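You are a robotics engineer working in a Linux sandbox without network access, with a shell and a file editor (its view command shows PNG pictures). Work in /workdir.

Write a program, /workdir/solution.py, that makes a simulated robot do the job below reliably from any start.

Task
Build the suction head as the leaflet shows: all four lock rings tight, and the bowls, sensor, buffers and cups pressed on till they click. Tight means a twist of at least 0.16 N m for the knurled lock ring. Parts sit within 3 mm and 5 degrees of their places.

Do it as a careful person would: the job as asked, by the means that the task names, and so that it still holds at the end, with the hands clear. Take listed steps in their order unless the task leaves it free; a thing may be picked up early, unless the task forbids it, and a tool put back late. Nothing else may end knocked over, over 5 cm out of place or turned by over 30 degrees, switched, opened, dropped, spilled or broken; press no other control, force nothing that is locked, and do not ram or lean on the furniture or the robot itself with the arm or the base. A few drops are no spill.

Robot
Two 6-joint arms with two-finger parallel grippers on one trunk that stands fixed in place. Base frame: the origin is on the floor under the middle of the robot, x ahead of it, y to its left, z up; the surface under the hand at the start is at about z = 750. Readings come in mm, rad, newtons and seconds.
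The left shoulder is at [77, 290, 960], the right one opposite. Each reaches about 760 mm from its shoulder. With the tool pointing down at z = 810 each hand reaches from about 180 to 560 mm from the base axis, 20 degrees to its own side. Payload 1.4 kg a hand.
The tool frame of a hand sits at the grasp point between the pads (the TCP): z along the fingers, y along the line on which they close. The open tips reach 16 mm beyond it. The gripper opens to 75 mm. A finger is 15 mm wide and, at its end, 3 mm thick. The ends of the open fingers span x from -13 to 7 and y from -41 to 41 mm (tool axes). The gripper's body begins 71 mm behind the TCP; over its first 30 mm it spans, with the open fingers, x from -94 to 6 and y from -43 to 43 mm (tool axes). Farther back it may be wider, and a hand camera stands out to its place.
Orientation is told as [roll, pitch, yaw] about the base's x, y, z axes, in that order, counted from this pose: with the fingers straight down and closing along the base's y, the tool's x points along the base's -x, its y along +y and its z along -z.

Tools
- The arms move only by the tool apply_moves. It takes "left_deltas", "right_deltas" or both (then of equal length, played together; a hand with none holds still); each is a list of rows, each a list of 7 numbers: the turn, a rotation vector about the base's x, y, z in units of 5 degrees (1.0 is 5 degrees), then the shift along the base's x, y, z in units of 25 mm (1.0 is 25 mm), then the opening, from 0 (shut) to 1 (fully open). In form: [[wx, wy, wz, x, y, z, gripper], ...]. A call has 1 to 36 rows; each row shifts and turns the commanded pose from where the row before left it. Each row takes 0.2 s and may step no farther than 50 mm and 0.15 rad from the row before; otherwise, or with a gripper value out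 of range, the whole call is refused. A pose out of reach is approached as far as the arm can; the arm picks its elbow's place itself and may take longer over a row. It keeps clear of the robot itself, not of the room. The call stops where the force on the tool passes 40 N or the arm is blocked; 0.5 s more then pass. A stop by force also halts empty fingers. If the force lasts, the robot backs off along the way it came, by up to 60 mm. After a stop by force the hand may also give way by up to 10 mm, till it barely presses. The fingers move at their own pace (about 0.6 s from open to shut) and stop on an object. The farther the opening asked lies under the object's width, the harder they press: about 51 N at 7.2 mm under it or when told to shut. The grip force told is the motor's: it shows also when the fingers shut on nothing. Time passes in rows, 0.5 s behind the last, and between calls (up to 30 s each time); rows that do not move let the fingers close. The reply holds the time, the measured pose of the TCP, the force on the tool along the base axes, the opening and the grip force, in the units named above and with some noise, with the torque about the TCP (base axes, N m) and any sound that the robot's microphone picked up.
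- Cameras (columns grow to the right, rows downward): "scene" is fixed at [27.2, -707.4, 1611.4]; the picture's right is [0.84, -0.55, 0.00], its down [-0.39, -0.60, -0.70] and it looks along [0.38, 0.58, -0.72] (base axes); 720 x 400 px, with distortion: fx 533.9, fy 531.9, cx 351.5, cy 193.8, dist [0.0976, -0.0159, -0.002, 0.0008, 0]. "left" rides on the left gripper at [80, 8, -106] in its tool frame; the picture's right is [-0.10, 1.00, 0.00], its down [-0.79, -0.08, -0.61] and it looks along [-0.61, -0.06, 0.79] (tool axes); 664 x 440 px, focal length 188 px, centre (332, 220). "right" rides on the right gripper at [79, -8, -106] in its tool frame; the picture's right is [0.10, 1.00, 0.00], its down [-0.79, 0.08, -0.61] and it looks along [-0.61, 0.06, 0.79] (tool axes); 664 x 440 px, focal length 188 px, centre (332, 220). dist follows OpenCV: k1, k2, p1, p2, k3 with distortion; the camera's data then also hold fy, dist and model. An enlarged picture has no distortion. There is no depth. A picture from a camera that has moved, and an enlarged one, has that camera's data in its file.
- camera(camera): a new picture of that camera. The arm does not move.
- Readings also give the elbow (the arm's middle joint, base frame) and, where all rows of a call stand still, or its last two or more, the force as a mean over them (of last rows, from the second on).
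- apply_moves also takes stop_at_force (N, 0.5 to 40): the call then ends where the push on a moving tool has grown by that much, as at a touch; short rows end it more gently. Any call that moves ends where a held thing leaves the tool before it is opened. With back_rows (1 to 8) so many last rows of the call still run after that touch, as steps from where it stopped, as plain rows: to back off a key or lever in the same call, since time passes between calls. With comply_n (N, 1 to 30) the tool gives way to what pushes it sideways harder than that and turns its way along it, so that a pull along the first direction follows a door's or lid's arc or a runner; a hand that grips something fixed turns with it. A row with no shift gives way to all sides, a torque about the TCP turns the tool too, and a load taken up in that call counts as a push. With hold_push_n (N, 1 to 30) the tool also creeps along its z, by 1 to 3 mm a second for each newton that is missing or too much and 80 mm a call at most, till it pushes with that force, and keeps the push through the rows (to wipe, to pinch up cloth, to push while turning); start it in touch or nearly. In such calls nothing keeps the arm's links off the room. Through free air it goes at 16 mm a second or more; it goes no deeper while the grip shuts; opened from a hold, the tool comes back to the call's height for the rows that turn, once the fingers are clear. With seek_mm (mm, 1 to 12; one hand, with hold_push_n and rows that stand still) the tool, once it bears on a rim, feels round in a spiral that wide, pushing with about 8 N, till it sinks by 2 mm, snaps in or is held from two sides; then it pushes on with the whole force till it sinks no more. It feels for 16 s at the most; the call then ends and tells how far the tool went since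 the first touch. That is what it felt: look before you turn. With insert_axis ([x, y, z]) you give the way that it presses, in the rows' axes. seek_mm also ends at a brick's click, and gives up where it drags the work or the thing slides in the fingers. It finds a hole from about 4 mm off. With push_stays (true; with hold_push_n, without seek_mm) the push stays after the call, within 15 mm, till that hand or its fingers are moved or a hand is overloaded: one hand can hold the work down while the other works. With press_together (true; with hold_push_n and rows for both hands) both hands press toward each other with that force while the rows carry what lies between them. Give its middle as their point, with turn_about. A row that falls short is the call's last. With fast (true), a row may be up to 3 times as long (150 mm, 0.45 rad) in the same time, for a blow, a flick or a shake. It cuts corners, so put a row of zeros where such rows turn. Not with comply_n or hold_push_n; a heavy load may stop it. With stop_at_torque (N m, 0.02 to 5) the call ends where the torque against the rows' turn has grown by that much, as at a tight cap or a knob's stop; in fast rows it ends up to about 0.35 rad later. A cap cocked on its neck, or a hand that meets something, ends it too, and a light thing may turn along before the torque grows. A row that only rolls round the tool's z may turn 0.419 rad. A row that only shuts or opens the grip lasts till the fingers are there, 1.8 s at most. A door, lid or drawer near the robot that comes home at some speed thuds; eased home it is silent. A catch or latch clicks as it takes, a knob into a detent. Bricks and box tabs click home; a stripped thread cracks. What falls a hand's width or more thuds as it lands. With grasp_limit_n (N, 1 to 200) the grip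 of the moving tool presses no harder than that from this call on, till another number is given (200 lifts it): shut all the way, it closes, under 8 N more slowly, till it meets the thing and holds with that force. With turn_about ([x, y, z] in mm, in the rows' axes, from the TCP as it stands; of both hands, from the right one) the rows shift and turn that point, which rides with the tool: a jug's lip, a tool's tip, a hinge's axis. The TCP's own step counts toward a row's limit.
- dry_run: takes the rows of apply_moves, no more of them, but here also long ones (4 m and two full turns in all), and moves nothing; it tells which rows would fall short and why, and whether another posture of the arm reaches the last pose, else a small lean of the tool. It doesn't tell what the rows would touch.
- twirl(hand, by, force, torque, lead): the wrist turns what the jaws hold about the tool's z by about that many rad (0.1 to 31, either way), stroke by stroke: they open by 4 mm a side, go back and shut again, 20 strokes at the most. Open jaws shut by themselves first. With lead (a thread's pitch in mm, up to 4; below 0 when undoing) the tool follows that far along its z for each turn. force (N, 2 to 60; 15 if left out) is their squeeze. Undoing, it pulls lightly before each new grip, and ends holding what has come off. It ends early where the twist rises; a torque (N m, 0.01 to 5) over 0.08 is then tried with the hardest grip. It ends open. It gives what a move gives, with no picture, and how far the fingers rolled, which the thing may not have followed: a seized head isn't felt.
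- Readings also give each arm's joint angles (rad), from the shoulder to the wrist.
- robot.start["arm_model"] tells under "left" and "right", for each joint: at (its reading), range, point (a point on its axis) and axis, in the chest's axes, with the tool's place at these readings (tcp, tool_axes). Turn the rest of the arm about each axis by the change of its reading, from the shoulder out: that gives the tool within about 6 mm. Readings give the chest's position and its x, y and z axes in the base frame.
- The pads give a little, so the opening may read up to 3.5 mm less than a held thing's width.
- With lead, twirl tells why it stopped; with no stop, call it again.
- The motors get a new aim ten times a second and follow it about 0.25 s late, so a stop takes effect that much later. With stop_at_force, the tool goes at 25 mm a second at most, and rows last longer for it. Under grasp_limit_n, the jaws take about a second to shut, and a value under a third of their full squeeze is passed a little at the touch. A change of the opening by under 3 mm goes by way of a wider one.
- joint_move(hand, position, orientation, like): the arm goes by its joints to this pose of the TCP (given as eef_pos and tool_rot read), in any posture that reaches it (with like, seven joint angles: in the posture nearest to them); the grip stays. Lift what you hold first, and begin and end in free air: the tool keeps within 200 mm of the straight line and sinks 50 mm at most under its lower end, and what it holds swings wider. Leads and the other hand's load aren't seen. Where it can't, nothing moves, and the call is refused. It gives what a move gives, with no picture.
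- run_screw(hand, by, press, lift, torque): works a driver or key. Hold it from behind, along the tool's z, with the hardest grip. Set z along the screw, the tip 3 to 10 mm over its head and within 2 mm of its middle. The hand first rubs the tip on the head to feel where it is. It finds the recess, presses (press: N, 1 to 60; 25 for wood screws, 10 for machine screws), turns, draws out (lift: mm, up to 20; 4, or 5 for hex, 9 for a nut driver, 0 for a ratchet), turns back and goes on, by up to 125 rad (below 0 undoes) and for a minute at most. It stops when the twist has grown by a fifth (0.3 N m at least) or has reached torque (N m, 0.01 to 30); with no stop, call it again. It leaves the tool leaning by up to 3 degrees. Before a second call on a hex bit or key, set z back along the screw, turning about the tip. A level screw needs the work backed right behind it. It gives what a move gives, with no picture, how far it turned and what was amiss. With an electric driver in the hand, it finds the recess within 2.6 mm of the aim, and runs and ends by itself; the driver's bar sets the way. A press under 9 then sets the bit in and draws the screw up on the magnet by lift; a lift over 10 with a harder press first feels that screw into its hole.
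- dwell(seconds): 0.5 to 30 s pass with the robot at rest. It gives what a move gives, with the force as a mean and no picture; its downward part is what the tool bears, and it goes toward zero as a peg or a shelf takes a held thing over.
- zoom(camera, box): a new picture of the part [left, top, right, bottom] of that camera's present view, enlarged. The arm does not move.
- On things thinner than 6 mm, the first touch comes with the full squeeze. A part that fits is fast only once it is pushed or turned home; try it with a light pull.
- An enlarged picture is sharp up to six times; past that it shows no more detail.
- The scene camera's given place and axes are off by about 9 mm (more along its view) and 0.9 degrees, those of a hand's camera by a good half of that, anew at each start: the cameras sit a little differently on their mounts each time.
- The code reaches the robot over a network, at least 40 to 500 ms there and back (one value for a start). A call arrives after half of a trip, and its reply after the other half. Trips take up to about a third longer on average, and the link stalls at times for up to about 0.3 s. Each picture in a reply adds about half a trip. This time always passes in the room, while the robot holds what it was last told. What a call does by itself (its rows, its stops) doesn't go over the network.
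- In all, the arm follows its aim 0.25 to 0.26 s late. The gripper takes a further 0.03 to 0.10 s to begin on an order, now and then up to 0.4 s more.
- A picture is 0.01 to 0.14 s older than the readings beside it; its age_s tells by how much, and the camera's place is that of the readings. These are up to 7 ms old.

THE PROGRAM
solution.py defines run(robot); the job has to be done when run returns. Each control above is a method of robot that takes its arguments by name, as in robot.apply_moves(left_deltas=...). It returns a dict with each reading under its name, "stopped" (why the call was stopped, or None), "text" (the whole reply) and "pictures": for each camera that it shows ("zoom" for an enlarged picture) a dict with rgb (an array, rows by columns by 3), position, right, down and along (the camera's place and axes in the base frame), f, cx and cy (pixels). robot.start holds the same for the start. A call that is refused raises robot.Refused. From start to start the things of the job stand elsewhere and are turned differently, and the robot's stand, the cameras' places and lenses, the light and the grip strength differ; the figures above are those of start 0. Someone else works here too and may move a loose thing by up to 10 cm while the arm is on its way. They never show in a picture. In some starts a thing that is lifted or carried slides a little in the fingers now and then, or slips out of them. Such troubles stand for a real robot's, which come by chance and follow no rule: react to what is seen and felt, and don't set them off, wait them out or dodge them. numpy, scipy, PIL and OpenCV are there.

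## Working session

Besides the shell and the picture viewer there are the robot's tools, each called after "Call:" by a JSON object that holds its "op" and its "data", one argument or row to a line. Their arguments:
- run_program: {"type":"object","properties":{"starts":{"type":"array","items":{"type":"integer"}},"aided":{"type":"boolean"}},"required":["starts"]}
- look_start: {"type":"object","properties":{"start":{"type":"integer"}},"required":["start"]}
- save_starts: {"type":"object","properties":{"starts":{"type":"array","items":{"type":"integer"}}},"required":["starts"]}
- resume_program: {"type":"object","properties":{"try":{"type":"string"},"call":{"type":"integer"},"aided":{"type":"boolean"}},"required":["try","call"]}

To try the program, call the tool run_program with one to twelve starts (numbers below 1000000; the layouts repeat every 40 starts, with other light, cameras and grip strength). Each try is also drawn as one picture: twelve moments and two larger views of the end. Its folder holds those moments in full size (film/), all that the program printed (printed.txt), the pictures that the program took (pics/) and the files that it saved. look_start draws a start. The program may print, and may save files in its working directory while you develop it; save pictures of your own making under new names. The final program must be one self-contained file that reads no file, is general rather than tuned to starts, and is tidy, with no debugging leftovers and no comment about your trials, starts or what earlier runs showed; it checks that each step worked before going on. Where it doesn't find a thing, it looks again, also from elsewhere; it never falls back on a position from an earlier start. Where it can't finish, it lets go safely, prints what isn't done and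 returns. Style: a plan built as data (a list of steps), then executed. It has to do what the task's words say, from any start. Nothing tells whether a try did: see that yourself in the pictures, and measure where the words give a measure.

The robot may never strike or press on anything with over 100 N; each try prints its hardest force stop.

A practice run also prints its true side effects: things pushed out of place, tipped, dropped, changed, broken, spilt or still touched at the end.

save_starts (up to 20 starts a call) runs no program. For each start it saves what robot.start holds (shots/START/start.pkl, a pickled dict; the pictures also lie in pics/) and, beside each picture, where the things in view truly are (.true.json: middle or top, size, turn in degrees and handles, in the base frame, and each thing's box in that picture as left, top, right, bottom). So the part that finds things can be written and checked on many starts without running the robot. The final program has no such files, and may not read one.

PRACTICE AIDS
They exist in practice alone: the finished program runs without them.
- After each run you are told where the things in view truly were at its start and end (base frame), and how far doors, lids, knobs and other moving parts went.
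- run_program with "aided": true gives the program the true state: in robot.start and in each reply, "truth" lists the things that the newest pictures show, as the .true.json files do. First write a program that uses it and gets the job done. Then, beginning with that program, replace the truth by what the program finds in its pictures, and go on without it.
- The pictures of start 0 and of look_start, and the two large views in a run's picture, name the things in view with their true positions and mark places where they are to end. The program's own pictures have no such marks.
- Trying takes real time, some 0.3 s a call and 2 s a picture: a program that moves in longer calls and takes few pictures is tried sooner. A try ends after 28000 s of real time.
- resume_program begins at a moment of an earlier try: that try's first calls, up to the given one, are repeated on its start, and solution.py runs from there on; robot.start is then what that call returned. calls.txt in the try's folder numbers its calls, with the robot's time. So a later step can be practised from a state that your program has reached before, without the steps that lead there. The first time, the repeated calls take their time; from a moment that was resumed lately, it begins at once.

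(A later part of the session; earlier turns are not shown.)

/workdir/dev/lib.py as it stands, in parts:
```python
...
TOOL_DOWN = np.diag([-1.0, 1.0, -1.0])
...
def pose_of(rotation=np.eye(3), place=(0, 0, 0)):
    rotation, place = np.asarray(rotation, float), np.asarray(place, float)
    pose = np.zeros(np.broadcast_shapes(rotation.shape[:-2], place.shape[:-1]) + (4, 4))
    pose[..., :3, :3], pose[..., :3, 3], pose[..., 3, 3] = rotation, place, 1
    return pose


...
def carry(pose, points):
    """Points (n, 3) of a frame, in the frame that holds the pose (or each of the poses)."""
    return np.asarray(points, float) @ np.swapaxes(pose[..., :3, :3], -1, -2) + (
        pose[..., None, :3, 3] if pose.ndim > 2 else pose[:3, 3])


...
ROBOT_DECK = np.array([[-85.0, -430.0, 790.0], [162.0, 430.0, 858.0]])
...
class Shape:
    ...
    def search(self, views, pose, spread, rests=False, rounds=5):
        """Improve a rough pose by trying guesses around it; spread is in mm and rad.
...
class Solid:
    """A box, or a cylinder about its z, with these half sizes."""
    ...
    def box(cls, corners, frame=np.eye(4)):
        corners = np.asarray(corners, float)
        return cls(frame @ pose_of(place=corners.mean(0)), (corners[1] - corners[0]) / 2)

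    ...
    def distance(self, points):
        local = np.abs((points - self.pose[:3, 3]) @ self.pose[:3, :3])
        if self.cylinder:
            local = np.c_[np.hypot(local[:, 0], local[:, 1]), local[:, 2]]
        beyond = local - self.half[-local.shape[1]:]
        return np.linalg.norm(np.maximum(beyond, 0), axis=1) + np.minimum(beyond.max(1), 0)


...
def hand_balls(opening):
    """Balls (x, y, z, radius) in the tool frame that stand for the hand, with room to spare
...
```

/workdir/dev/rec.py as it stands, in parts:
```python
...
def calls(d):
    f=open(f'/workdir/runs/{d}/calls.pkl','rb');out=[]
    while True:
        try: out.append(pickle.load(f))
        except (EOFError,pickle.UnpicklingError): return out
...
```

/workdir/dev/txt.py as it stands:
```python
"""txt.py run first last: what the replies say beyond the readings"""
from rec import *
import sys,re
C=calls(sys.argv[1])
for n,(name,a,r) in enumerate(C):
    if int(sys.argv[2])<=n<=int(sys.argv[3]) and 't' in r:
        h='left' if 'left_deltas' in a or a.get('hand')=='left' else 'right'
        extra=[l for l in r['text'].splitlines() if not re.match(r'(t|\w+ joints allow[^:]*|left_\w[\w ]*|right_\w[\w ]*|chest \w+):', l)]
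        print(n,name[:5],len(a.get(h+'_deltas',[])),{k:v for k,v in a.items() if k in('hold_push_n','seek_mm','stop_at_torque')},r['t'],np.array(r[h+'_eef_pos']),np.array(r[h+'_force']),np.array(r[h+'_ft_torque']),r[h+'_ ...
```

Call:
{"op": "run_program", "data": {
  "starts": [2,4,7,8,9,10,11,12,13,17,19]
}}

```text
start 2: the program ran to its end; ended at 134 s after 85 calls; force stops 0; side effects: none; picture: runs/022_start2/film.png
truly, at the start (base frame, mm): coil spring middle [309.0, 37.0, 775.0], turned 11.0 degrees; coil spring middle [423.0, -2.0, 775.0], turned 63.0 degrees; coil spring middle [232.0, 89.0, 763.0], turned -135.0 degrees; coil spring middle [320.0, 129.0, 775.0], turned -138.0 degrees; air filter middle [366.0, 89.0, 774.0], turned -43.0 degrees; air filter middle [256.0, -103.0, 774.0], turned -13.0 degrees; knurled lock ring middle [235.0, 219.0, 760.0], turned 146.0 degrees; suction cup middle [370.0, -345.0, 780.0], turned -90.0 degrees; knurled lock ring middle [359.0, 176.0, 769.0], turned 46.0 degrees; suction cup middle [226.0, -371.0, 765.0], turned 94.0 degrees; knurled lock ring middle [423.0, 80.0, 769.0], turned -162.0 degrees; suction cup middle [433.0, -316.0, 780.0], turned 152.0 degrees; knurled lock ring middle [355.0, -69.0, 769.0], turned 116.0 degrees; suction cup middle [500.0, -418.0, 780.0], turned 98.0 degrees; filter bowl middle [302.0, -278.0, 780.0], turned -130.0 degrees; buffer peg middle [293.0, 183.0, 790.0], turned 124.0 degrees
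truly, at the end (base frame, mm): coil spring middle [309.0, 37.0, 775.0], turned 11.0 degrees; coil spring middle [423.0, -2.0, 775.0], turned 63.0 degrees; coil spring middle [232.0, 89.0, 763.0], turned -135.0 degrees; coil spring middle [320.0, 129.0, 775.0], turned -138.0 degrees; air filter middle [366.0, 89.0, 774.0], turned -43.0 degrees; air filter middle [256.0, -103.0, 774.0], turned -13.0 degrees; knurled lock ring middle [483.0, -50.0, 835.0], turned -176.0 degrees; suction cup middle [370.0, -345.0, 780.0], turned -90.0 degrees; knurled lock ring middle [359.0, 176.0, 769.0], turned 46.0 degrees; suction cup middle [226.0, -371.0, 765.0], turned 94.0 degrees; knurled lock ring middle [423.0, 80.0, 769.0], turned -162.0 degrees; suction cup middle [433.0, -316.0, 780.0], turned 152.0 degrees; knurled lock ring middle [355.0, -69.0, 769.0], turned 116.0 degrees; suction cup middle [500.0, -418.0, 780.0], turned 98.0 degrees; filter bowl middle [302.0, -278.0, 780.0], turned -130.0 degrees; buffer peg middle [293.0, 183.0, 790.0], turned 124.0 degrees
wall 389 cpu 18 ring, troubles 0, not in 0, slid 0, MB 245

start 4: the program ran to its end; ended at 149 s after 99 calls; force stops 0; side effects: none; picture: runs/022_start4/film.png
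truly, at the start (base frame, mm): coil spring middle [467.0, 135.0, 775.0], turned 6.0 degrees; coil spring middle [405.0, -68.0, 775.0], turned 72.0 degrees; coil spring middle [415.0, 42.0, 775.0], turned -178.0 degrees; coil spring middle [372.0, 300.0, 775.0], turned -104.0 degrees; air filter middle [373.0, 20.0, 774.0], turned 135.0 degrees; air filter middle [310.0, -110.0, 774.0], turned -121.0 degrees; knurled lock ring middle [285.0, 44.0, 761.0], turned 158.0 degrees; suction cup middle [349.0, -344.0, 780.0], turned -164.0 degrees; knurled lock ring middle [438.0, 351.0, 757.0], turned 88.0 degrees; suction cup middle [345.0, -243.0, 780.0], turned -47.0 degrees; knurled lock ring middle [415.0, 124.0, 769.0], turned 8.0 degrees; suction cup middle [476.0, -285.0, 780.0], turned 175.0 degrees; knurled lock ring middle [348.0, 185.0, 769.0], turned 121.0 degrees; suction cup middle [529.0, -483.0, 780.0], turned 61.0 degrees; filter bowl middle [574.0, -282.0, 780.0], turned -18.0 degrees; buffer peg middle [278.0, -217.0, 778.0], turned -107.0 degrees
truly, at the end (base frame, mm): coil spring middle [467.0, 135.0, 775.0], turned 6.0 degrees; coil spring middle [405.0, -68.0, 775.0], turned 72.0 degrees; coil spring middle [415.0, 42.0, 775.0], turned -178.0 degrees; coil spring middle [372.0, 300.0, 775.0], turned -104.0 degrees; air filter middle [373.0, 20.0, 774.0], turned 135.0 degrees; air filter middle [310.0, -110.0, 774.0], turned -121.0 degrees; knurled lock ring middle [533.0, 0.0, 835.0], turned 30.0 degrees; suction cup middle [349.0, -344.0, 780.0], turned -164.0 degrees; knurled lock ring middle [438.0, 351.0, 757.0], turned 88.0 degrees; suction cup middle [345.0, -243.0, 780.0], turned -47.0 degrees; knurled lock ring middle [415.0,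 124.0, 769.0], turned 8.0 degrees; suction cup middle [476.0, -285.0, 780.0], turned 175.0 degrees; knurled lock ring middle [348.0, 185.0, 769.0], turned 121.0 degrees; suction cup middle [529.0, -483.0, 780.0], turned 61.0 degrees; filter bowl middle [574.0, -282.0, 780.0], turned -18.0 degrees; buffer peg middle [278.0, -217.0, 778.0], turned -107.0 degrees
wall 415 cpu 19 ring, troubles 0, not in 0, slid 0, MB 236

start 7: the program ran to its end; ended at 363 s after 203 calls; force stops 0; side effects: none; picture: runs/022_start7/film.png
truly, at the start (base frame, mm): coil spring middle [493.0, -269.0, 775.0], turned 90.0 degrees; coil spring middle [598.0, -55.0, 775.0], turned -120.0 degrees; coil spring middle [663.0, -16.0, 763.0], turned -155.0 degrees; coil spring middle [425.0, -40.0, 763.0], turned 120.0 degrees; air filter middle [290.0, -168.0, 762.0], turned 74.0 degrees; air filter middle [366.0, -125.0, 774.0], turned -64.0 degrees; knurled lock ring middle [510.0, -145.0, 769.0], turned 43.0 degrees; suction cup middle [209.0, -381.0, 780.0], turned -129.0 degrees; knurled lock ring middle [528.0, -11.0, 769.0], turned -135.0 degrees; knurled lock ring middle [355.0, -171.0, 769.0], turned -132.0 degrees; suction cup middle [286.0, -608.0, 780.0], turned 145.0 degrees; knurled lock ring middle [434.0, -91.0, 769.0], turned 61.0 degrees; suction cup middle [165.0, -738.0, 768.0], turned 18.0 degrees; filter bowl middle [238.0, -509.0, 780.0], turned -56.0 degrees; buffer peg middle [623.0, -127.0, 790.0], turned -53.0 degrees; filter bowl middle [304.0, -530.0, 780.0], turned 53.0 degrees
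truly, at the end (base frame, mm): coil spring middle [493.0, -269.0, 775.0], turned 90.0 degrees; coil spring middle [598.0, -55.0, 775.0], turned -120.0 degrees; coil spring middle [663.0, -16.0, 763.0], turned -155.0 degrees; coil spring middle [425.0, -40.0, 763.0], turned 120.0 degrees; air filter middle [290.0, -168.0, 762.0], turned 74.0 degrees; air filter middle [366.0, -125.0, 774.0], turned -64.0 degrees; knurled lock ring middle [510.0, -145.0, 769.0], turned 43.0 degrees; suction cup middle [209.0, -381.0, 780.0], turned -129.0 degrees; knurled lock ring middle [528.0, -11.0, 769.0], turned -135.0 degrees; suction cup middle [483.0, -342.0, 855.0], turned 28.0 degrees; knurled lock ring middle [355.0, -171.0, 769.0], turned -132.0 degrees; suction cup middle [286.0, -608.0, 780.0], turned 145.0 degrees; knurled lock ring middle [434.0, -91.0, 769.0], turned 61.0 degrees; suction cup middle [165.0, -738.0, 768.0], turned 18.0 degrees; filter bowl middle [238.0, -509.0, 780.0], turned -56.0 degrees; buffer peg middle [623.0, -127.0, 790.0], turned -53.0 degrees
wall 889 cpu 37 missing {'cup': 1} sensor cup, troubles 0, not in 0, slid 0, MB 262

start 8: the program ran to its end; ended at 299 s after 214 calls; force stops 0; side effects: none; picture: runs/022_start8/film.png
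truly, at the start (base frame, mm): coil spring middle [352.0, -112.0, 775.0], turned -131.0 degrees; coil spring middle [261.0, 67.0, 775.0], turned -41.0 degrees; coil spring middle [253.0, 276.0, 775.0], turned 68.0 degrees; coil spring middle [275.0, 233.0, 775.0], turned 72.0 degrees; air filter middle [355.0, 358.0, 762.0], turned 16.0 degrees; air filter middle [251.0, -40.0, 774.0], turned -9.0 degrees; knurled lock ring middle [305.0, 61.0, 769.0], turned 100.0 degrees; suction cup middle [423.0, -260.0, 780.0], turned -79.0 degrees; knurled lock ring middle [361.0, 83.0, 769.0], turned -96.0 degrees; suction cup middle [453.0, -395.0, 780.0], turned 19.0 degrees; knurled lock ring middle [445.0, 316.0, 761.0], turned -103.0 degrees; suction cup middle [250.0, -417.0, 780.0], turned -16.0 degrees; knurled lock ring middle [315.0, 171.0, 769.0], turned 106.0 degrees; suction cup middle [534.0, -384.0, 780.0], turned -106.0 degrees; filter bowl middle [484.0, -274.0, 780.0], turned -166.0 degrees; buffer peg middle [251.0, 157.0, 790.0], turned -66.0 degrees
truly, at the end (base frame, mm): coil spring middle [352.0, -112.0, 775.0], turned -131.0 degrees; coil spring middle [261.0, 67.0, 775.0], turned -41.0 degrees; coil spring middle [484.0, 0.0, 807.0], turned -44.0 degrees; coil spring middle [275.0, 233.0, 775.0], turned 72.0 degrees; air filter middle [355.0, 358.0, 762.0], turned 16.0 degrees; air filter middle [283.0, 21.0, 774.0], turned -13.0 degrees; knurled lock ring middle [305.0, 61.0, 769.0], turned 100.0 degrees; suction cup middle [423.0, -260.0, 780.0], turned -79.0 degrees; knurled lock ring middle [361.0, 83.0, 769.0], turned -96.0 degrees; suction cup middle [453.0, -395.0, 780.0], turned 19.0 degrees; knurled lock ring middle [483.0, -190.0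, 835.0], turned 137.0 degrees; suction cup middle [250.0, -417.0, 780.0], turned -16.0 degrees; knurled lock ring middle [315.0, 171.0, 769.0], turned 106.0 degrees; suction cup middle [534.0, -384.0, 780.0], turned -106.0 degrees; filter bowl middle [484.0, -274.0, 780.0], turned -166.0 degrees; buffer peg middle [251.0, 157.0, 790.0], turned -66.0 degrees
wall 742 cpu 33 missing {'spring': 1} missing {'spring': 1} the filter is gone from its place spring ring, troubles 0, not in 1, slid 0, MB 241

start 9: the program ran to its end; ended at 167 s after 114 calls; force stops 0; side effects: none; picture: runs/022_start9/film.png
truly, at the start (base frame, mm): coil spring middle [208.0, -141.0, 775.0], turned 97.0 degrees; coil spring middle [357.0, 315.0, 763.0], turned 113.0 degrees; coil spring middle [299.0, -18.0, 775.0], turned 151.0 degrees; coil spring middle [183.0, 127.0, 763.0], turned 68.0 degrees; air filter middle [214.0, 180.0, 774.0], turned 67.0 degrees; air filter middle [291.0, -99.0, 774.0], turned -76.0 degrees; knurled lock ring middle [366.0, 23.0, 769.0], turned 133.0 degrees; suction cup middle [295.0, -439.0, 780.0], turned -112.0 degrees; knurled lock ring middle [182.0, -90.0, 760.0], turned 144.0 degrees; suction cup middle [301.0, -175.0, 780.0], turned 85.0 degrees; knurled lock ring middle [233.0, 92.0, 769.0], turned 90.0 degrees; suction cup middle [208.0, -340.0, 780.0], turned -91.0 degrees; knurled lock ring middle [410.0, 268.0, 757.0], turned -124.0 degrees; suction cup middle [446.0, -494.0, 780.0], turned -113.0 degrees; filter bowl middle [269.0, -285.0, 780.0], turned 112.0 degrees; buffer peg middle [238.0, -24.0, 790.0], turned 21.0 degrees
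truly, at the end (base frame, mm): coil spring middle [208.0, -141.0, 775.0], turned 97.0 degrees; coil spring middle [299.0, -18.0, 775.0], turned 151.0 degrees; air filter middle [291.0, -99.0, 774.0], turned -76.0 degrees; knurled lock ring middle [366.0, 23.0, 769.0], turned 133.0 degrees; suction cup middle [295.0, -439.0, 780.0], turned -112.0 degrees; knurled lock ring middle [182.0, -90.0, 760.0], turned 144.0 degrees; suction cup middle [301.0, -175.0, 780.0], turned 85.0 degrees; suction cup middle [208.0, -340.0, 780.0], turned -91.0 degrees; knurled lock ring middle [410.0, 268.0, 757.0], turned -124.0 degrees; suction cup middle [446.0, -494.0, 780.0], turned -113.0 degrees; filter bowl middle [269.0, -285.0, 780.0], turned 112.0 degrees; buffer peg middle [238.0, -24.0, 790.0], turned 21.0 degrees; filter bowl middle [508.0, -401.0, 768.0], turned 139.0 degrees; buffer peg middle [276.0, -381.0, 790.0], turned 48.0 degrees; sheet sensor middle [209.0, -250.0, 792.0], turned -165.0 degrees
wall 420 cpu 23 ring FAILED, troubles 7, not in 0, slid 0, MB 238

start 10: the program ran to its end; ended at 307 s after 223 calls; force stops 0; side effects: none; picture: runs/022_start10/film.png
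truly, at the start (base frame, mm): coil spring middle [440.0, 195.0, 775.0], turned 101.0 degrees; coil spring middle [442.0, 394.0, 763.0], turned -151.0 degrees; coil spring middle [302.0, 371.0, 757.0], turned -179.0 degrees; coil spring middle [430.0, 103.0, 775.0], turned -63.0 degrees; air filter middle [368.0, 375.0, 762.0], turned -146.0 degrees; air filter middle [407.0, 316.0, 774.0], turned -77.0 degrees; knurled lock ring middle [352.0, -127.0, 769.0], turned 71.0 degrees; suction cup middle [311.0, -342.0, 780.0], turned 126.0 degrees; knurled lock ring middle [342.0, 91.0, 769.0], turned -7.0 degrees; suction cup middle [402.0, -347.0, 780.0], turned 2.0 degrees; knurled lock ring middle [234.0, 281.0, 760.0], turned 30.0 degrees; suction cup middle [247.0, -266.0, 780.0], turned 79.0 degrees; knurled lock ring middle [235.0, 177.0, 761.0], turned -158.0 degrees; suction cup middle [476.0, -419.0, 780.0], turned -84.0 degrees; filter bowl middle [301.0, -173.0, 780.0], turned 91.0 degrees; buffer peg middle [451.0, 279.0, 790.0], turned 29.0 degrees
truly, at the end (base frame, mm): coil spring middle [440.0, 195.0, 775.0], turned 101.0 degrees; coil spring middle [442.0, 394.0, 763.0], turned -151.0 degrees; coil spring middle [302.0, 371.0, 757.0], turned -179.0 degrees; coil spring middle [430.0, 103.0, 775.0], turned -63.0 degrees; air filter middle [368.0, 375.0, 762.0], turned -146.0 degrees; air filter middle [407.0, 316.0, 774.0], turned -77.0 degrees; knurled lock ring middle [352.0, -127.0, 769.0], turned 71.0 degrees; suction cup middle [311.0, -342.0, 780.0], turned 126.0 degrees; knurled lock ring middle [342.0, 91.0, 769.0], turned -7.0 degrees; suction cup middle [402.0, -347.0, 780.0], turned 2.0 degrees; knurled lock ring middle [483.0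, 50.0, 835.0], turned -62.0 degrees; knurled lock ring middle [483.0, -140.0, 835.0], turned 118.0 degrees; suction cup middle [476.0, -419.0, 780.0], turned -84.0 degrees; filter bowl middle [301.0, -173.0, 780.0], turned 91.0 degrees; buffer peg middle [451.0, 279.0, 790.0], turned 29.0 degrees; filter bowl middle [475.0, -14.0, 813.0], turned 17.0 degrees
wall 742 cpu 31 missing {'cup': 1} ring ring bowl, troubles 0, not in 0, slid 0, MB 244

start 11: the program ran to its end; ended at 547 s after 267 calls; force stops 0; side effects: none; picture: runs/022_start11/film.png
truly, at the start (base frame, mm): coil spring middle [518.0, 282.0, 775.0], turned 159.0 degrees; coil spring middle [371.0, 259.0, 775.0], turned -69.0 degrees; coil spring middle [452.0, 185.0, 775.0], turned -118.0 degrees; coil spring middle [452.0, 344.0, 775.0], turned -141.0 degrees; air filter middle [327.0, 316.0, 759.0], turned 89.0 degrees; air filter middle [410.0, 336.0, 774.0], turned 92.0 degrees; knurled lock ring middle [369.0, 107.0, 769.0], turned 112.0 degrees; suction cup middle [335.0, 43.0, 768.0], turned -6.0 degrees; knurled lock ring middle [490.0, 189.0, 769.0], turned 76.0 degrees; suction cup middle [437.0, -55.0, 780.0], turned 133.0 degrees; knurled lock ring middle [404.0, 393.0, 757.0], turned 154.0 degrees; suction cup middle [327.0, -114.0, 765.0], turned 24.0 degrees; knurled lock ring middle [422.0, 266.0, 769.0], turned 140.0 degrees; suction cup middle [610.0, -326.0, 780.0], turned -173.0 degrees; filter bowl middle [592.0, -204.0, 780.0], turned 130.0 degrees; buffer peg middle [404.0, -253.0, 790.0], turned -7.0 degrees
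truly, at the end (base frame, mm): coil spring middle [518.0, 282.0, 775.0], turned 159.0 degrees; coil spring middle [371.0, 259.0, 775.0], turned -69.0 degrees; coil spring middle [452.0, 185.0, 775.0], turned -118.0 degrees; coil spring middle [452.0, 344.0, 775.0], turned -141.0 degrees; air filter middle [327.0, 316.0, 759.0], turned 89.0 degrees; air filter middle [410.0, 336.0, 774.0], turned 92.0 degrees; knurled lock ring middle [369.0, 107.0, 769.0], turned 112.0 degrees; suction cup middle [335.0, 43.0, 768.0], turned -6.0 degrees; knurled lock ring middle [490.0, 189.0, 769.0], turned 76.0 degrees; suction cup middle [437.0, -55.0, 780.0], turned 133.0 degrees; knurled lock ring middle [404.0, 393.0, 757.0], turned 154.0 degrees; suction cup middle [327.0, -114.0, 765.0], turned 24.0 degrees; knurled lock ring middle [422.0, 266.0, 769.0], turned 140.0 degrees; suction cup middle [610.0, -326.0, 780.0], turned -173.0 degrees; filter bowl middle [592.0, -204.0, 780.0], turned 130.0 degrees; buffer peg middle [404.0, -253.0, 790.0], turned -7.0 degrees
wall 1095 cpu 154 missing {'filter': 1} missing {'filter': 1} filter FAILED, troubles 7, not in 0, slid 0, MB 243

start 12: the program ran to its end; ended at 186 s after 123 calls; force stops 0; side effects: none; picture: runs/022_start12/film.png
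truly, at the start (base frame, mm): coil spring middle [284.0, 233.0, 775.0], turned 111.0 degrees; coil spring middle [323.0, 118.0, 775.0], turned -9.0 degrees; coil spring middle [311.0, 310.0, 775.0], turned 126.0 degrees; coil spring middle [359.0, 317.0, 775.0], turned 177.0 degrees; air filter middle [445.0, 239.0, 774.0], turned -159.0 degrees; air filter middle [352.0, 393.0, 762.0], turned -123.0 degrees; knurled lock ring middle [261.0, 87.0, 769.0], turned -29.0 degrees; suction cup middle [307.0, -156.0, 780.0], turned -103.0 degrees; knurled lock ring middle [437.0, 415.0, 757.0], turned -17.0 degrees; suction cup middle [267.0, -310.0, 780.0], turned -4.0 degrees; knurled lock ring middle [234.0, 270.0, 763.0], turned 87.0 degrees; suction cup middle [547.0, -299.0, 768.0], turned -69.0 degrees; knurled lock ring middle [448.0, 118.0, 769.0], turned -167.0 degrees; suction cup middle [532.0, -429.0, 780.0], turned 114.0 degrees; filter bowl middle [364.0, -279.0, 780.0], turned 39.0 degrees; buffer peg middle [246.0, 33.0, 790.0], turned 62.0 degrees
truly, at the end (base frame, mm): coil spring middle [284.0, 233.0, 775.0], turned 111.0 degrees; coil spring middle [323.0, 118.0, 775.0], turned -9.0 degrees; coil spring middle [311.0, 310.0, 775.0], turned 126.0 degrees; coil spring middle [359.0, 317.0, 775.0], turned 177.0 degrees; air filter middle [445.0, 239.0, 774.0], turned -159.0 degrees; air filter middle [352.0, 393.0, 762.0], turned -123.0 degrees; knurled lock ring middle [261.0, 87.0, 769.0], turned -29.0 degrees; suction cup middle [307.0, -156.0, 780.0], turned -103.0 degrees; knurled lock ring middle [437.0, 415.0, 757.0], turned -17.0 degrees; suction cup middle [267.0, -310.0, 780.0], turned -4.0 degrees; knurled lock ring middle [483.0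, 50.0, 835.0], turned 167.0 degrees; suction cup middle [547.0, -299.0, 768.0], turned -69.0 degrees; knurled lock ring middle [448.0, 118.0, 769.0], turned -167.0 degrees; suction cup middle [532.0, -429.0, 780.0], turned 114.0 degrees; filter bowl middle [364.0, -279.0, 780.0], turned 39.0 degrees; buffer peg middle [246.0, 33.0, 790.0], turned 62.0 degrees
wall 515 cpu 23 ring, troubles 0, not in 0, slid 0, MB 242

start 13: the program ran to its end; ended at 534 s after 329 calls; force stops 0; side effects: none; picture: runs/022_start13/film.png
truly, at the start (base frame, mm): coil spring middle [280.0, 2.0, 763.0], turned -12.0 degrees; coil spring middle [496.0, 318.0, 763.0], turned 86.0 degrees; coil spring middle [339.0, 201.0, 775.0], turned -116.0 degrees; coil spring middle [299.0, 279.0, 775.0], turned -147.0 degrees; air filter middle [322.0, 157.0, 774.0], turned 88.0 degrees; air filter middle [271.0, 109.0, 759.0], turned 90.0 degrees; knurled lock ring middle [493.0, 252.0, 769.0], turned 32.0 degrees; suction cup middle [363.0, -401.0, 780.0], turned 93.0 degrees; knurled lock ring middle [311.0, 48.0, 769.0], turned 145.0 degrees; suction cup middle [384.0, -294.0, 780.0], turned -96.0 degrees; knurled lock ring middle [400.0, 359.0, 757.0], turned 66.0 degrees; suction cup middle [301.0, -361.0, 780.0], turned -55.0 degrees; knurled lock ring middle [445.0, 170.0, 769.0], turned -67.0 degrees; suction cup middle [504.0, -494.0, 780.0], turned -144.0 degrees; filter bowl middle [546.0, -325.0, 780.0], turned 173.0 degrees; buffer peg middle [440.0, -242.0, 790.0], turned 170.0 degrees
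truly, at the end (base frame, mm): coil spring middle [280.0, 2.0, 763.0], turned -12.0 degrees; coil spring middle [496.0, 318.0, 763.0], turned 86.0 degrees; coil spring middle [339.0, 201.0, 775.0], turned -116.0 degrees; coil spring middle [299.0, 279.0, 775.0], turned -147.0 degrees; air filter middle [322.0, 157.0, 774.0], turned 88.0 degrees; air filter middle [525.0, -65.0, 813.0], turned 113.0 degrees; knurled lock ring middle [493.0, 252.0, 769.0], turned 32.0 degrees; suction cup middle [363.0, -401.0, 780.0], turned 93.0 degrees; knurled lock ring middle [351.0, 12.0, 769.0], turned 147.0 degrees; suction cup middle [384.0, -294.0, 780.0], turned -96.0 degrees; knurled lock ring middle [400.0, 359.0, 757.0], turned 66.0 degrees; suction cup middle [301.0, -361.0, 780.0], turned -55.0 degrees; knurled lock ring middle [445.0, 170.0, 769.0], turned -67.0 degrees; suction cup middle [504.0, -494.0, 780.0], turned -144.0 degrees; filter bowl middle [546.0, -325.0, 780.0], turned 173.0 degrees; buffer peg middle [440.0, -242.0, 790.0], turned 170.0 degrees
wall 1146 cpu 60 missing {'spring': 1} missing {'spring': 1} missing {'spring': 1} missing {'spring': 1} filter buffer, troubles 0, not in 0, slid 0, MB 255

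start 17: the program ran to its end; ended at 167 s after 119 calls; force stops 0; side effects: none; picture: runs/022_start17/film.png
truly, at the start (base frame, mm): coil spring middle [397.0, 60.0, 775.0], turned 5.0 degrees; coil spring middle [449.0, 147.0, 775.0], turned -3.0 degrees; coil spring middle [280.0, 86.0, 757.0], turned 90.0 degrees; coil spring middle [308.0, 134.0, 775.0], turned -156.0 degrees; air filter middle [346.0, 132.0, 774.0], turned -123.0 degrees; air filter middle [332.0, 187.0, 774.0], turned 180.0 degrees; knurled lock ring middle [399.0, 263.0, 769.0], turned -104.0 degrees; suction cup middle [305.0, -119.0, 780.0], turned 155.0 degrees; knurled lock ring middle [281.0, -26.0, 763.0], turned 89.0 degrees; suction cup middle [356.0, -191.0, 780.0], turned -176.0 degrees; knurled lock ring middle [493.0, 157.0, 769.0], turned 70.0 degrees; suction cup middle [564.0, -171.0, 780.0], turned -18.0 degrees; knurled lock ring middle [373.0, 442.0, 757.0], turned 2.0 degrees; suction cup middle [548.0, -297.0, 780.0], turned -137.0 degrees; filter bowl middle [447.0, -277.0, 780.0], turned -114.0 degrees; buffer peg middle [404.0, -88.0, 790.0], turned -90.0 degrees
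truly, at the end (base frame, mm): coil spring middle [397.0, 60.0, 775.0], turned 5.0 degrees; coil spring middle [449.0, 147.0, 775.0], turned -3.0 degrees; coil spring middle [280.0, 86.0, 757.0], turned 90.0 degrees; coil spring middle [308.0, 134.0, 775.0], turned -156.0 degrees; air filter middle [346.0, 132.0, 774.0], turned -123.0 degrees; air filter middle [332.0, 187.0, 774.0], turned 180.0 degrees; knurled lock ring middle [399.0, 263.0, 769.0], turned -104.0 degrees; suction cup middle [305.0, -119.0, 780.0], turned 155.0 degrees; knurled lock ring middle [533.0, 100.0, 835.0], turned 136.0 degrees; suction cup middle [356.0, -191.0, 780.0], turned -176.0 degrees; knurled lock ring middle [493.0, 157.0, 769.0], turned 70.0 degrees; suction cup middle [564.0, -171.0, 780.0], turned -18.0 degrees; knurled lock ring middle [373.0, 442.0, 757.0], turned 2.0 degrees; suction cup middle [548.0, -297.0, 780.0], turned -137.0 degrees; filter bowl middle [447.0, -277.0, 780.0], turned -114.0 degrees; buffer peg middle [404.0, -88.0, 790.0], turned -90.0 degrees
wall 462 cpu 22 ring, troubles 0, not in 0, slid 0, MB 241

start 19: the program ran to its end; ended at 256 s after 146 calls; force stops 0; side effects: none; picture: runs/022_start19/film.png
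truly, at the start (base frame, mm): coil spring middle [364.0, 325.0, 775.0], turned 5.0 degrees; coil spring middle [347.0, 214.0, 775.0], turned 12.0 degrees; coil spring middle [281.0, 187.0, 775.0], turned -17.0 degrees; coil spring middle [383.0, 394.0, 763.0], turned -43.0 degrees; air filter middle [225.0, 326.0, 774.0], turned 66.0 degrees; air filter middle [267.0, 132.0, 774.0], turned 114.0 degrees; knurled lock ring middle [181.0, 160.0, 763.0], turned 85.0 degrees; suction cup middle [330.0, -283.0, 780.0], turned 37.0 degrees; knurled lock ring middle [297.0, 39.0, 769.0], turned -13.0 degrees; suction cup middle [221.0, -211.0, 780.0], turned -5.0 degrees; knurled lock ring middle [255.0, 71.0, 769.0], turned -173.0 degrees; suction cup middle [254.0, -442.0, 780.0], turned -55.0 degrees; knurled lock ring middle [281.0, 385.0, 757.0], turned 77.0 degrees; suction cup middle [505.0, -306.0, 765.0], turned -74.0 degrees; filter bowl middle [242.0, -316.0, 780.0], turned 110.0 degrees; buffer peg middle [256.0, -259.0, 790.0], turned 28.0 degrees
truly, at the end (base frame, mm): coil spring middle [364.0, 325.0, 775.0], turned 5.0 degrees; coil spring middle [347.0, 214.0, 775.0], turned 12.0 degrees; coil spring middle [281.0, 187.0, 775.0], turned -17.0 degrees; coil spring middle [383.0, 394.0, 763.0], turned -43.0 degrees; air filter middle [225.0, 326.0, 774.0], turned 66.0 degrees; air filter middle [267.0, 132.0, 774.0], turned 114.0 degrees; knurled lock ring middle [432.0, 50.0, 835.0], turned -96.0 degrees; suction cup middle [330.0, -283.0, 780.0], turned 37.0 degrees; knurled lock ring middle [297.0, 39.0, 769.0], turned -13.0 degrees; suction cup middle [221.0, -211.0, 780.0], turned -5.0 degrees; knurled lock ring middle [255.0, 71.0, 769.0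], turned -173.0 degrees; suction cup middle [254.0, -442.0, 780.0], turned -55.0 degrees; knurled lock ring middle [281.0, 385.0, 757.0], turned 77.0 degrees; suction cup middle [505.0, -306.0, 765.0], turned -74.0 degrees; filter bowl middle [242.0, -316.0, 780.0], turned 110.0 degrees; buffer peg middle [256.0, -259.0, 790.0], turned 28.0 degrees
wall 591 cpu 33 ring, troubles 3, not in 0, slid 0, MB 245
```

```bash
cd /workdir/runs; for s in 9 11 19; do echo == $s; sed -n '/^STEP/,$p' 022_start$s/dev.txt | grep -v "land\|lower\|patches\|CHECK\|guess\|slipped\|hold\|over" | cut -c1-150 | head -22; done; echo == 13; grep "spring" 022_start13/dev.txt | cut -c1-150; echo == 8;  grep "spring\|filter" 022_start8/dev.txt | cut -c1-150 | head -20
```

```text
== 9
STEP 0 slip on the ring at (38.0, 95.0) t 95.0
pick ring [-212.92   54.75   -2.4 ] [-0.37  0.08  0.93] right tilt -30 cost 8.1 direct
  SHORT 65
  SHORT 69
slip on the ring at (38.0, 95.0): the arm does not get there
TROUBLE 70
pick ring [-212.92   54.75   -2.4 ] [-0.37  0.08  0.93] right tilt -30 cost 10.7 direct
  SHORT 75
slip on the ring at (38.0, 95.0): the arm does not get there
TROUBLE 76
pick ring [-212.92   54.75   -2.4 ] [-0.37  0.08  0.93] right tilt -30 cost 13.7 direct
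  SHORT 80
slip on the ring at (38.0, 95.0): the arm does not get there
TROUBLE 81
pick ring [-212.92   54.75   -2.4 ] [-0.37  0.08  0.93] right tilt -30 cost 16.7 direct
  SHORT 88
slip on the ring at (38.0, 95.0): the arm does not get there
TROUBLE 89
pick ring [-212.92   54.75   -2.4 ] [-0.37  0.08  0.93] right tilt -30 cost 19.7 direct
  SHORT 94
slip on the ring at (38.0, 95.0): the arm does not get there
TROUBLE 95
== 11
STEP 0 slip on the filter at (30.0, 31.0) t 199.6
  inspect filter 0.36 0.37 [-0.33  0.94 -0.02]
slip on the filter at (30.0, 31.0): the filter is gone from its place
TROUBLE 131
  found filter [100.86  30.26   4.07] [-0.81  0.01 -0.58] False
  inspect filter 0.24 0.5 [-0.8  -0.01 -0.6 ]
pick filter [100.79  28.94   4.14] [0.81 0.   0.59] right tilt 90 cost 9.5 [  -0.71    0.71    0.   -123.51  102.51   10.  ]
  confirm filter 0.34 0.38 [92.49 27.09 -2.74] moved [ 1.39 -1.79  0.19]
  inspect filter 0.22 0.47 [0.89 0.01 0.46]
slip on the filter at (30.0, 31.0): the filter is gone from its place
TROUBLE 159
  found ring [ 96.73 -95.92   4.05] [ 0.99 -0.    0.14] False
  found filter [ 47.97 -99.36  42.19] [-1.   -0.01 -0.02] False
  inspect filter 0.3 0.39 [-0.93  0.35  0.08]
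slip on the filter at (30.0, 31.0): the filter is gone from its place
TROUBLE 178
  found filter [101.31 -13.91   3.73] [ 0.83 -0.04  0.56] False
  inspect filter 0.23 0.37 [ 0.91 -0.03  0.41]
slip on the filter at (30.0, 31.0): the filter is gone from its place
TROUBLE 196
  found filter [101.97  -3.32   2.04] [-0.9   0.02 -0.44] False
  inspect filter 0.23 0.36 [-0.91  0.05 -0.42]
== 19
STEP 0 slip on the ring at (38.0, 95.0) t 108.6
pick ring [-213.82  204.4     1.67] [-1.    0.08 -0.03] left tilt -100 cost 9.8 [ -0.71  -0.71   0.   -88.7  153.3   12.9 ]
  SHORT 58
slip on the ring at (38.0, 95.0): the arm does not get there
TROUBLE 59
pick ring [-213.82  204.4     1.67] [-1.    0.08 -0.03] left tilt -100 cost 12.8 [ -0.71  -0.71   0.   -88.7  153.3   12.9 ]
  SHORT 66
slip on the ring at (38.0, 95.0): the arm does not get there
TROUBLE 67
pick ring [-213.82  204.4     1.67] [-1.    0.08 -0.03] left tilt -100 cost 15.8 [ -0.71  -0.71   0.   -88.7  153.3   12.9 ]
  SHORT 75
slip on the ring at (38.0, 95.0): the arm does not get there
TROUBLE 76
pick ring [-213.82  204.4     1.67] [-1.    0.08 -0.03] left tilt -100 cost 18.8 [ -0.71  -0.71   0.   -88.7  153.3   12.9 ]
  at part [-5.86 -3.8   0.61]
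  SHORT 90
  SHORT 92
  at part [-1.59 -2.74 -3.16]
  inspect ring 0.55 0.77 [-0.72 -0.69  0.05]
pick ring [-95.62 146.53  12.98] [-0.71 -0.7   0.02] left tilt 70 cost 3.1 direct
  confirm ring 0.66 0.72 [-90.8  151.05  12.84] moved [-0.51 -0.76  0.01]
  confirm ring 0.64 0.72 [-90.26 151.44  12.78] moved [ 0.54  0.39 -0.05]
== 13
  found spring [-215.11   96.89    1.  ] [0. 0. 1.] False
  found spring [-156.4   295.97   13.  ] [0. 0. 1.] True
  found spring [  0.55 412.85   1.  ] [0. 0. 1.] False
== 8
  found spring [-170.31  327.93   13.  ] [0. 0. 1.] True
  found spring [-92.88 -16.37  13.  ] [0. 0. 1.] True
  found spring [-183.98  162.19   13.  ] [0. 0. 1.] True
  found filter [-193.81   54.99   12.  ] [0. 0. 1.] False
  found filter [-90.17 453.06   0.  ] [0. 0. 1.] False
  found spring [-191.09  371.55   13.  ] [0. 0. 1.] False
  inspect filter 0.18 0.21 [ 0.97  0.23 -0.05]
  inspect filter 0.82 0.83 [0. 0. 1.]
STEP 0 slip on the spring at (38.0, 95.0) t 193.8
  inspect spring 0.9 0.91 [ 0.04 -0.05  1.  ]
pick spring [-192.85  371.4    13.01] [0. 0. 1.] left tilt 20 cost 3.0 direct
  confirm spring 0.88 0.71 [-192.62  370.93   -0.09] moved [ 0.23 -0.47 -0.1 ]
  confirm spring 0.88 0.57 [-191.59  370.7    -0.16] moved [ 1.03 -0.23 -0.06]
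  confirm spring 0.87 0.5 [-191.43  371.03   -0.15] moved [0.16 0.33 0.  ]
  height spring 0.85 0.69 [38.1  95.09  0.98]
```

```bash
cd /workdir/dev; python txt.py 022_start9 64 70 | cut -c1-520; python txt.py 022_start19 58 58 | cut -c1-520;  python txt.py 022_start19 90 90 | cut -c1-520; python - <<'E'
from rec import *
C=calls('022_start9')
for n in (64,65,69): print(C[n][2]['right_joint angles'])
C=calls('022_start19')
for n in (58,90,92): print(C[n][2]['left_joint angles'],C[n][2]['left_tool_rot'])
print(C[0][2]['arm_model']['left']['range'])
E
```

```text
64 apply 24 {} 102.7 [142.7 524.4 999.9] [2.2 2.2 1.9] [-0.01 -0.07 -0.01] 74.7 
65 apply 19 {} 107.1 [176.9 -91.3 849.3] [ 0.9 -0.3  1.5] [-0.04 -0.01  0.08] 39.8 right hand out of reach, approached as far as the arm can: row 19 (row 19: the arm would meet the robot's body; short by 4.0 mm and 0.0 rad)
66 joint 0 {} 108.0 [177.7 -92.1 849.2] [-1.8 -2.  -0.1] [ 0.01  0.   -0.01] 39.8 
69 apply 1 {} 109.2 [177.  -90.6 838.6] [-0.2 -0.9  0.8] [-0.06  0.    0.03] 39.8 right hand out of reach, approached as far as the arm can: row 1 (row 1: the arm would meet the robot's body; short by 27.0 mm and 0.017 rad)
70 joint 0 {} 110.0 [177.5 -90.9 838.8] [-1.5 -0.8  0.1] [-0.02 -0.06 -0.03] 39.8 
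58 apply 21 {} 119.0 [178.2 162.1 856.7] [0.2 0.3 0.6] [-0.03  0.02 -0.01] 34.7 left hand out of reach, approached as far as the arm can: row 20 (row 20: the arm would meet the robot's body; short by 4.0 mm and 0.0 rad)
90 apply 5 {} 168.2 [177.1 164.8 806.3] [1.4 0.  1.4] [ 0.05  0.03 -0.01] 34.7 left hand out of reach, approached as far as the arm can: row 4 (row 4: the arm would meet the robot's body; short by 4.0 mm and 0.0 rad)
[-1.225, 0.038, 0.0, 1.696, 1.396, 1.567, -0.002]
[0.848, 0.29, 0.0, 2.098, 0.944, 1.468, 0.853]
[0.85, 0.312, 0.0, 2.117, 0.899, 1.466, 0.855]
[0.651, 0.091, 0.0, 2.302, 0.918, 1.478, 0.546] [0.009, 0.192, -0.096]
[0.648, 0.222, 0.0, 2.402, 0.684, 1.484, 0.545] [0.012, 0.187, -0.094]
[0.653, 0.237, 0.0, 2.402, 0.668, 1.48, 0.55] [0.009, 0.189, -0.096]
[[-2.58309, 3.01942], [-1.53589, 2.05949], [0.0, 0.0], [0.03491, 3.05433], [-1.53589, 1.53589], [0.03491, 3.10669], [-2.05949, 2.05949]]
```

```bash
cd /workdir/dev; cat > sc.py <<'E'
from rec import *
import glob,re
deck=[Solid.box(ROBOT_DECK)]
def gap(tool,w):
    B=hand_balls(round(w));g=deck[0].distance(carry(tool,B[:,:3]))-B[:,3];i=np.argmin(g);return g[i],B[i]
free=[]
for d in ['022_start9','022_start19','021_start18','021_start3','021_start7','021_start19','020_start5','022_start7','022_start8','022_start2','018_start7']:
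    for n,(name,a,r) in enumerate(calls(d)):
        if name!='apply_moves': continue
        h='left' if 'left_deltas' in a else 'right'
        tool=pose_of(Rotation.from_euler('xyz',r[h+'_tool_rot']).as_matrix()@TOOL_DOWN,r[h+'_eef_pos']);g,b=gap(tool,r[h+'_gripper_width'])
        m=re.search(r"row (\d+): the arm would meet the robot's body; (short by [\d.]+)",r['text'])
        if m: print(d,n,h,tool[:3,3],np.array(r[h+'_tool_rot']),'w',r[h+'_gripper_width'],'gap %.1f'%g,b,m[2],m[1],len(a[h+'_deltas']))
        elif g<12: free.append((round(g,1),d,n,tool[:3,3],np.array(r[h+'_tool_rot']),b))
for f in sorted(free,key=lambda f:f[0])[:22:2]: print(*f)
E
python sc.py
```

```text
022_start9 65 right [176.9 -91.3 849.3] [-0.08  0.2  -0.02] w 39.8 gap 4.7 [  7. -23.  16.   0.] short by 4.0 19 19
022_start9 69 right [177.  -90.6 838.6] [-0.07  0.2  -0.02] w 39.8 gap 4.8 [  7. -23.  16.   0.] short by 27.0 1 1
022_start9 75 right [176.4 -89.2 868.8] [-0.08  0.2  -0.02] w 39.8 gap 4.3 [  7. -23.  16.   0.] short by 10.0 2 4
022_start9 80 right [176.  -86.1 877.8] [-0.08  0.2  -0.01] w 39.8 gap 5.3 [ 7. 23. 16.  0.] short by 13.0 7 10
022_start9 88 right [175.4 -89.5 852. ] [-0.08  0.2  -0.01] w 39.8 gap 3.3 [ 7. 23. 16.  0.] short by 39.0 1 1
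022_start9 94 right [176.5 -87.5 866.9] [-0.08  0.2  -0.01] w 39.8 gap 4.4 [ 7. 23. 16.  0.] short by 8.0 7 9
022_start9 99 right [175.7 -88.2 864.7] [-0.08  0.2  -0.01] w 39.8 gap 3.5 [ 7. 23. 16.  0.] short by 8.0 8 10
022_start9 104 right [174.9 -90.  854.2] [-0.08  0.21 -0.02] w 39.8 gap 2.7 [ 7. 23. 16.  0.] short by 4.0 10 10
022_start9 108 right [175.9 -88.3 851.9] [-0.07  0.2  -0.01] w 39.8 gap 3.8 [ 7. 23. 16.  0.] short by 41.0 1 1
022_start19 58 left [178.2 162.1 856.7] [ 0.01  0.19 -0.1 ] w 34.7 gap 4.3 [  7.  -20.5  16.    0. ] short by 4.0 20 21
022_start19 66 left [176.5 164.2 841.9] [ 0.01  0.19 -0.09] w 34.7 gap 2.7 [  7.  -20.5  16.    0. ] short by 28.0 1 1
022_start19 75 left [177.  163.3 850.8] [ 0.    0.18 -0.09] w 34.7 gap 3.3 [  7.  -20.5  16.    0. ] short by 35.0 1 1
022_start19 90 left [177.1 164.8 806.3] [ 0.01  0.19 -0.09] w 34.7 gap 3.3 [  7.  -20.5  16.    0. ] short by 4.0 4 5
022_start19 92 left [177.4 162.3 802.8] [ 0.01  0.19 -0.1 ] w 34.7 gap 4.0 [  7.  -20.5  16.    0. ] short by 4.0 4 5
018_start7 725 right [ 131.5 -250.   935. ] [-0.17  0.44 -0.33] w 31.4 gap 56.1 [-9.  18.5 16.   0. ] short by 4.0 18 33
018_start7 1060 left [202.8 -40.2 847.4] [ 0.48 -0.34 -1.05] w 22.8 gap 2.5 [  7.   -28.17 -36.     2.25] short by 25.0 1 29
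018_start7 1063 left [202.7 -40.3 847.4] [ 0.48 -0.34 -1.05] w 22.8 gap 2.5 [  7.   -28.17 -36.     2.25] short by 26.0 1 23
018_start7 1066 left [202.7 -40.5 847.5] [ 0.48 -0.34 -1.05] w 22.8 gap 2.6 [  7.   -28.17 -36.     2.25] short by 34.0 1 19
018_start7 1069 left [202.7 -40.6 847.5] [ 0.48 -0.34 -1.05] w 22.8 gap 2.6 [  7.   -28.17 -36.     2.25] short by 45.0 1 27
018_start7 1072 left [202.6 -40.7 847.5] [ 0.48 -0.34 -1.06] w 22.8 gap 2.6 [  7.   -28.17 -36.     2.25] short by 47.0 1 26
018_start7 1075 left [203.3 -41.  846.7] [ 0.48 -0.34 -1.06] w 22.8 gap 1.8 [  7.   -28.17 -36.     2.25] short by 24.0 1 34
018_start7 1095 left [203.3 -42.1 846.6] [ 0.48 -0.35 -1.06] w 22.8 gap 1.6 [  7.   -28.17 -36.     2.25] short by 39.0 1 34
018_start7 1098 left [203.3 -42.2 846.6] [ 0.48 -0.35 -1.06] w 22.8 gap 1.6 [  7.   -28.17 -36.     2.25] short by 13.0 1 36
018_start7 1099 left [203.3 -42.2 846.6] [ 0.48 -0.35 -1.06] w 22.8 gap 1.6 [  7.   -28.17 -36.     2.25] short by 4.0 1 1
018_start7 1102 left [203.3 -42.3 846.6] [ 0.48 -0.35 -1.06] w 22.8 gap 1.6 [  7.   -28.17 -36.     2.25] short by 18.0 1 36
018_start7 1106 left [204.1 -42.8 846.5] [ 0.48 -0.35 -1.06] w 22.8 gap 1.5 [  7.   -28.17 -36.     2.25] short by 17.0 1 33
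018_start7 1109 left [204.  -42.7 846.4] [ 0.48 -0.35 -1.06] w 22.8 gap 1.4 [  7.   -28.17 -36.     2.25] short by 19.0 1 34
018_start7 1112 left [204.  -42.5 846.3] [ 0.48 -0.34 -1.06] w 22.8 gap 1.3 [  7.   -28.17 -36.     2.25] short by 22.0 1 36
018_start7 1116 left [201.3 -30.2 845.7] [ 0.5  -0.33 -1.09] w 22.8 gap 0.1 [  7.   -28.17 -36.     2.25] short by 3.0 1 36
018_start7 1117 left [201.1 -30.  845.6] [ 0.5  -0.33 -1.09] w 22.8 gap 0.1 [  7.   -28.17 -36.     2.25] short by 9.0 1 3
018_start7 1137 left [200.4 -29.3 846. ] [ 0.5  -0.33 -1.1 ] w 22.8 gap 0.5 [  7.   -28.17 -36.     2.25] short by 37.0 1 32
018_start7 1140 left [200.2 -29.2 846. ] [ 0.5  -0.33 -1.1 ] w 22.8 gap 0.5 [  7.   -28.17 -36.     2.25] short by 13.0 1 31
018_start7 1143 left [200.2 -29.2 846. ] [ 0.5  -0.33 -1.1 ] w 22.8 gap 0.5 [  7.   -28.17 -36.     2.25] short by 23.0 1 29
018_start7 1146 left [200.2 -29.2 846. ] [ 0.5  -0.33 -1.1 ] w 22.8 gap 0.5 [  7.   -28.17 -36.     2.25] short by 32.0 1 24
018_start7 1149 left [200.2 -29.1 846.1] [ 0.5  -0.33 -1.1 ] w 22.8 gap 0.6 [  7.   -28.17 -36.     2.25] short by 27.0 1 20
018_start7 1152 left [200.1 -29.1 846.1] [ 0.5  -0.33 -1.1 ] w 22.8 gap 0.6 [  7.   -28.17 -36.     2.25] short by 45.0 1 26
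018_start7 1155 left [200.1 -29.1 846.1] [ 0.5  -0.33 -1.1 ] w 22.8 gap 0.6 [  7.   -28.17 -36.     2.25] short by 37.0 1 33
018_start7 1175 left [200.  -28.7 846.6] [ 0.51 -0.33 -1.1 ] w 22.8 gap 0.5 [  7.   -25.17 -27.     1.6 ] short by 37.0 1 30
018_start7 1178 left [200.  -28.7 846.6] [ 0.51 -0.33 -1.1 ] w 22.8 gap 0.5 [  7.   -25.17 -27.     1.6 ] short by 12.0 1 28
018_start7 1181 left [200.  -28.7 846.6] [ 0.51 -0.33 -1.1 ] w 22.8 gap 0.5 [  7.   -25.17 -27.     1.6 ] short by 22.0 1 28
018_start7 1184 left [200.  -28.7 846.6] [ 0.51 -0.33 -1.1 ] w 22.8 gap 0.5 [  7.   -25.17 -27.     1.6 ] short by 27.0 1 22
018_start7 1187 left [199.9 -28.7 846.7] [ 0.51 -0.33 -1.1 ] w 22.8 gap 0.4 [  7.   -25.17 -27.     1.6 ] short by 34.0 1 20
018_start7 1190 left [199.9 -28.7 846.7] [ 0.51 -0.33 -1.1 ] w 22.8 gap 0.4 [  7.   -25.17 -27.     1.6 ] short by 49.0 1 28
018_start7 1193 left [199.9 -28.6 846.7] [ 0.51 -0.33 -1.1 ] w 22.8 gap 0.4 [  7.   -25.17 -27.     1.6 ] short by 42.0 1 27
018_start7 1196 left [258.8 139.2 819.5] [ 0.69 -0.38 -0.18] w 22.8 gap -11.8 [  88.    0. -120.   27.] short by 23.0 8 32
018_start7 1216 left [258.7 142.4 819. ] [ 0.7  -0.37 -0.18] w 22.8 gap -12.5 [  88.    0. -120.   27.] short by 41.0 1 25
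018_start7 1219 left [258.7 142.5 819. ] [ 0.7  -0.37 -0.18] w 22.8 gap -12.5 [  88.    0. -120.   27.] short by 32.0 1 32
018_start7 1222 left [258.7 142.5 819. ] [ 0.7  -0.37 -0.18] w 22.8 gap -12.6 [  88.    0. -120.   27.] short by 33.0 1 33
018_start7 1225 left [258.6 142.6 818.9] [ 0.7  -0.37 -0.18] w 22.8 gap -12.7 [  88.    0. -120.   27.] short by 34.0 1 24
018_start7 1228 left [258.6 142.6 818.9] [ 0.7  -0.37 -0.18] w 22.8 gap -12.7 [  88.    0. -120.   27.] short by 27.0 1 26
018_start7 1231 left [258.6 142.7 818.9] [ 0.7  -0.37 -0.18] w 22.8 gap -12.7 [  88.    0. -120.   27.] short by 24.0 1 34
018_start7 1234 left [209.4 159.6 818.4] [ 0.82 -0.26 -0.39] w 22.8 gap -10.1 [  88.    0. -120.   27.] short by 6.0 2 29
018_start7 1273 left [209.9 149.7 812.2] [ 0.85 -0.23 -0.43] w 22.8 gap -15.1 [  88.    0. -120.   27.] short by 23.0 1 29
018_start7 1276 left [209.9 149.5 812.2] [ 0.85 -0.23 -0.43] w 22.8 gap -15.1 [  88.    0. -120.   27.] short by 32.0 1 36
018_start7 1279 left [209.5 149.9 812.1] [ 0.86 -0.22 -0.44] w 22.8 gap -15.4 [  88.    0. -120.   27.] short by 27.0 1 36
018_start7 1280 left [209.5 149.8 812.1] [ 0.86 -0.22 -0.44] w 22.8 gap -15.4 [  88.    0. -120.   27.] short by 3.0 1 2
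018_start7 1283 left [209.5 149.7 812.1] [ 0.86 -0.22 -0.44] w 22.8 gap -15.4 [  88.    0. -120.   27.] short by 30.0 1 30
018_start7 1286 left [209.5 149.6 812.1] [ 0.86 -0.22 -0.44] w 22.8 gap -15.4 [  88.    0. -120.   27.] short by 28.0 1 31
018_start7 1289 left [209.5 149.5 812.1] [ 0.86 -0.22 -0.44] w 22.8 gap -15.4 [  88.    0. -120.   27.] short by 25.0 1 36
018_start7 1290 left [209.5 149.5 812.1] [ 0.86 -0.22 -0.44] w 22.8 gap -15.4 [  88.    0. -120.   27.] short by 8.0 1 3
018_start7 1293 left [209.5 149.4 812.1] [ 0.86 -0.22 -0.44] w 22.8 gap -15.4 [  88.    0. -120.   27.] short by 29.0 1 35
0.4 022_start19 89 [174.2 164.7 816.4] [ 0.01  0.19 -0.09] [  7.  -20.5  16.    0. ]
1.3 021_start7 56 [ 147.2 -486.5  786.9] [ 0.03 -0.21 -1.63] [  88.    0. -120.   27.]
2.1 022_start19 87 [171.7 166.4 780.7] [ 0.01  0.2  -0.09] [  7.   -25.5  -10.     0.36]
2.2 022_start19 68 [176.  164.1 842. ] [ 0.01  0.19 -0.09] [  7.  -20.5  16.    0. ]
2.2 022_start7 105 [ 146.5 -487.9  788.2] [ 0.04 -0.21 -1.63] [  88.    0. -120.   27.]
2.5 018_start7 1057 [202.8 -40.  847.4] [ 0.48 -0.34 -1.05] [  7.   -28.17 -36.     2.25]
2.8 022_start19 63 [176.6 163.9 848.4] [ 0.01  0.19 -0.09] [  7.  -20.5  16.    0. ]
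2.8 022_start19 97 [175.5 163.9 800.4] [ 0.01  0.2  -0.09] [  7.   -15.77  12.     0.  ]
3.1 022_start19 77 [176.8 163.4 850.9] [ 0.    0.18 -0.09] [  7.  -20.5  16.    0. ]
3.3 022_start9 101 [175.5 -88.2 864.7] [-0.08  0.2  -0.01] [ 7. 23. 16.  0.]
3.4 022_start9 85 [175.5 -89.4 852.1] [-0.08  0.2  -0.01] [ 7. 23. 16.  0.]
```

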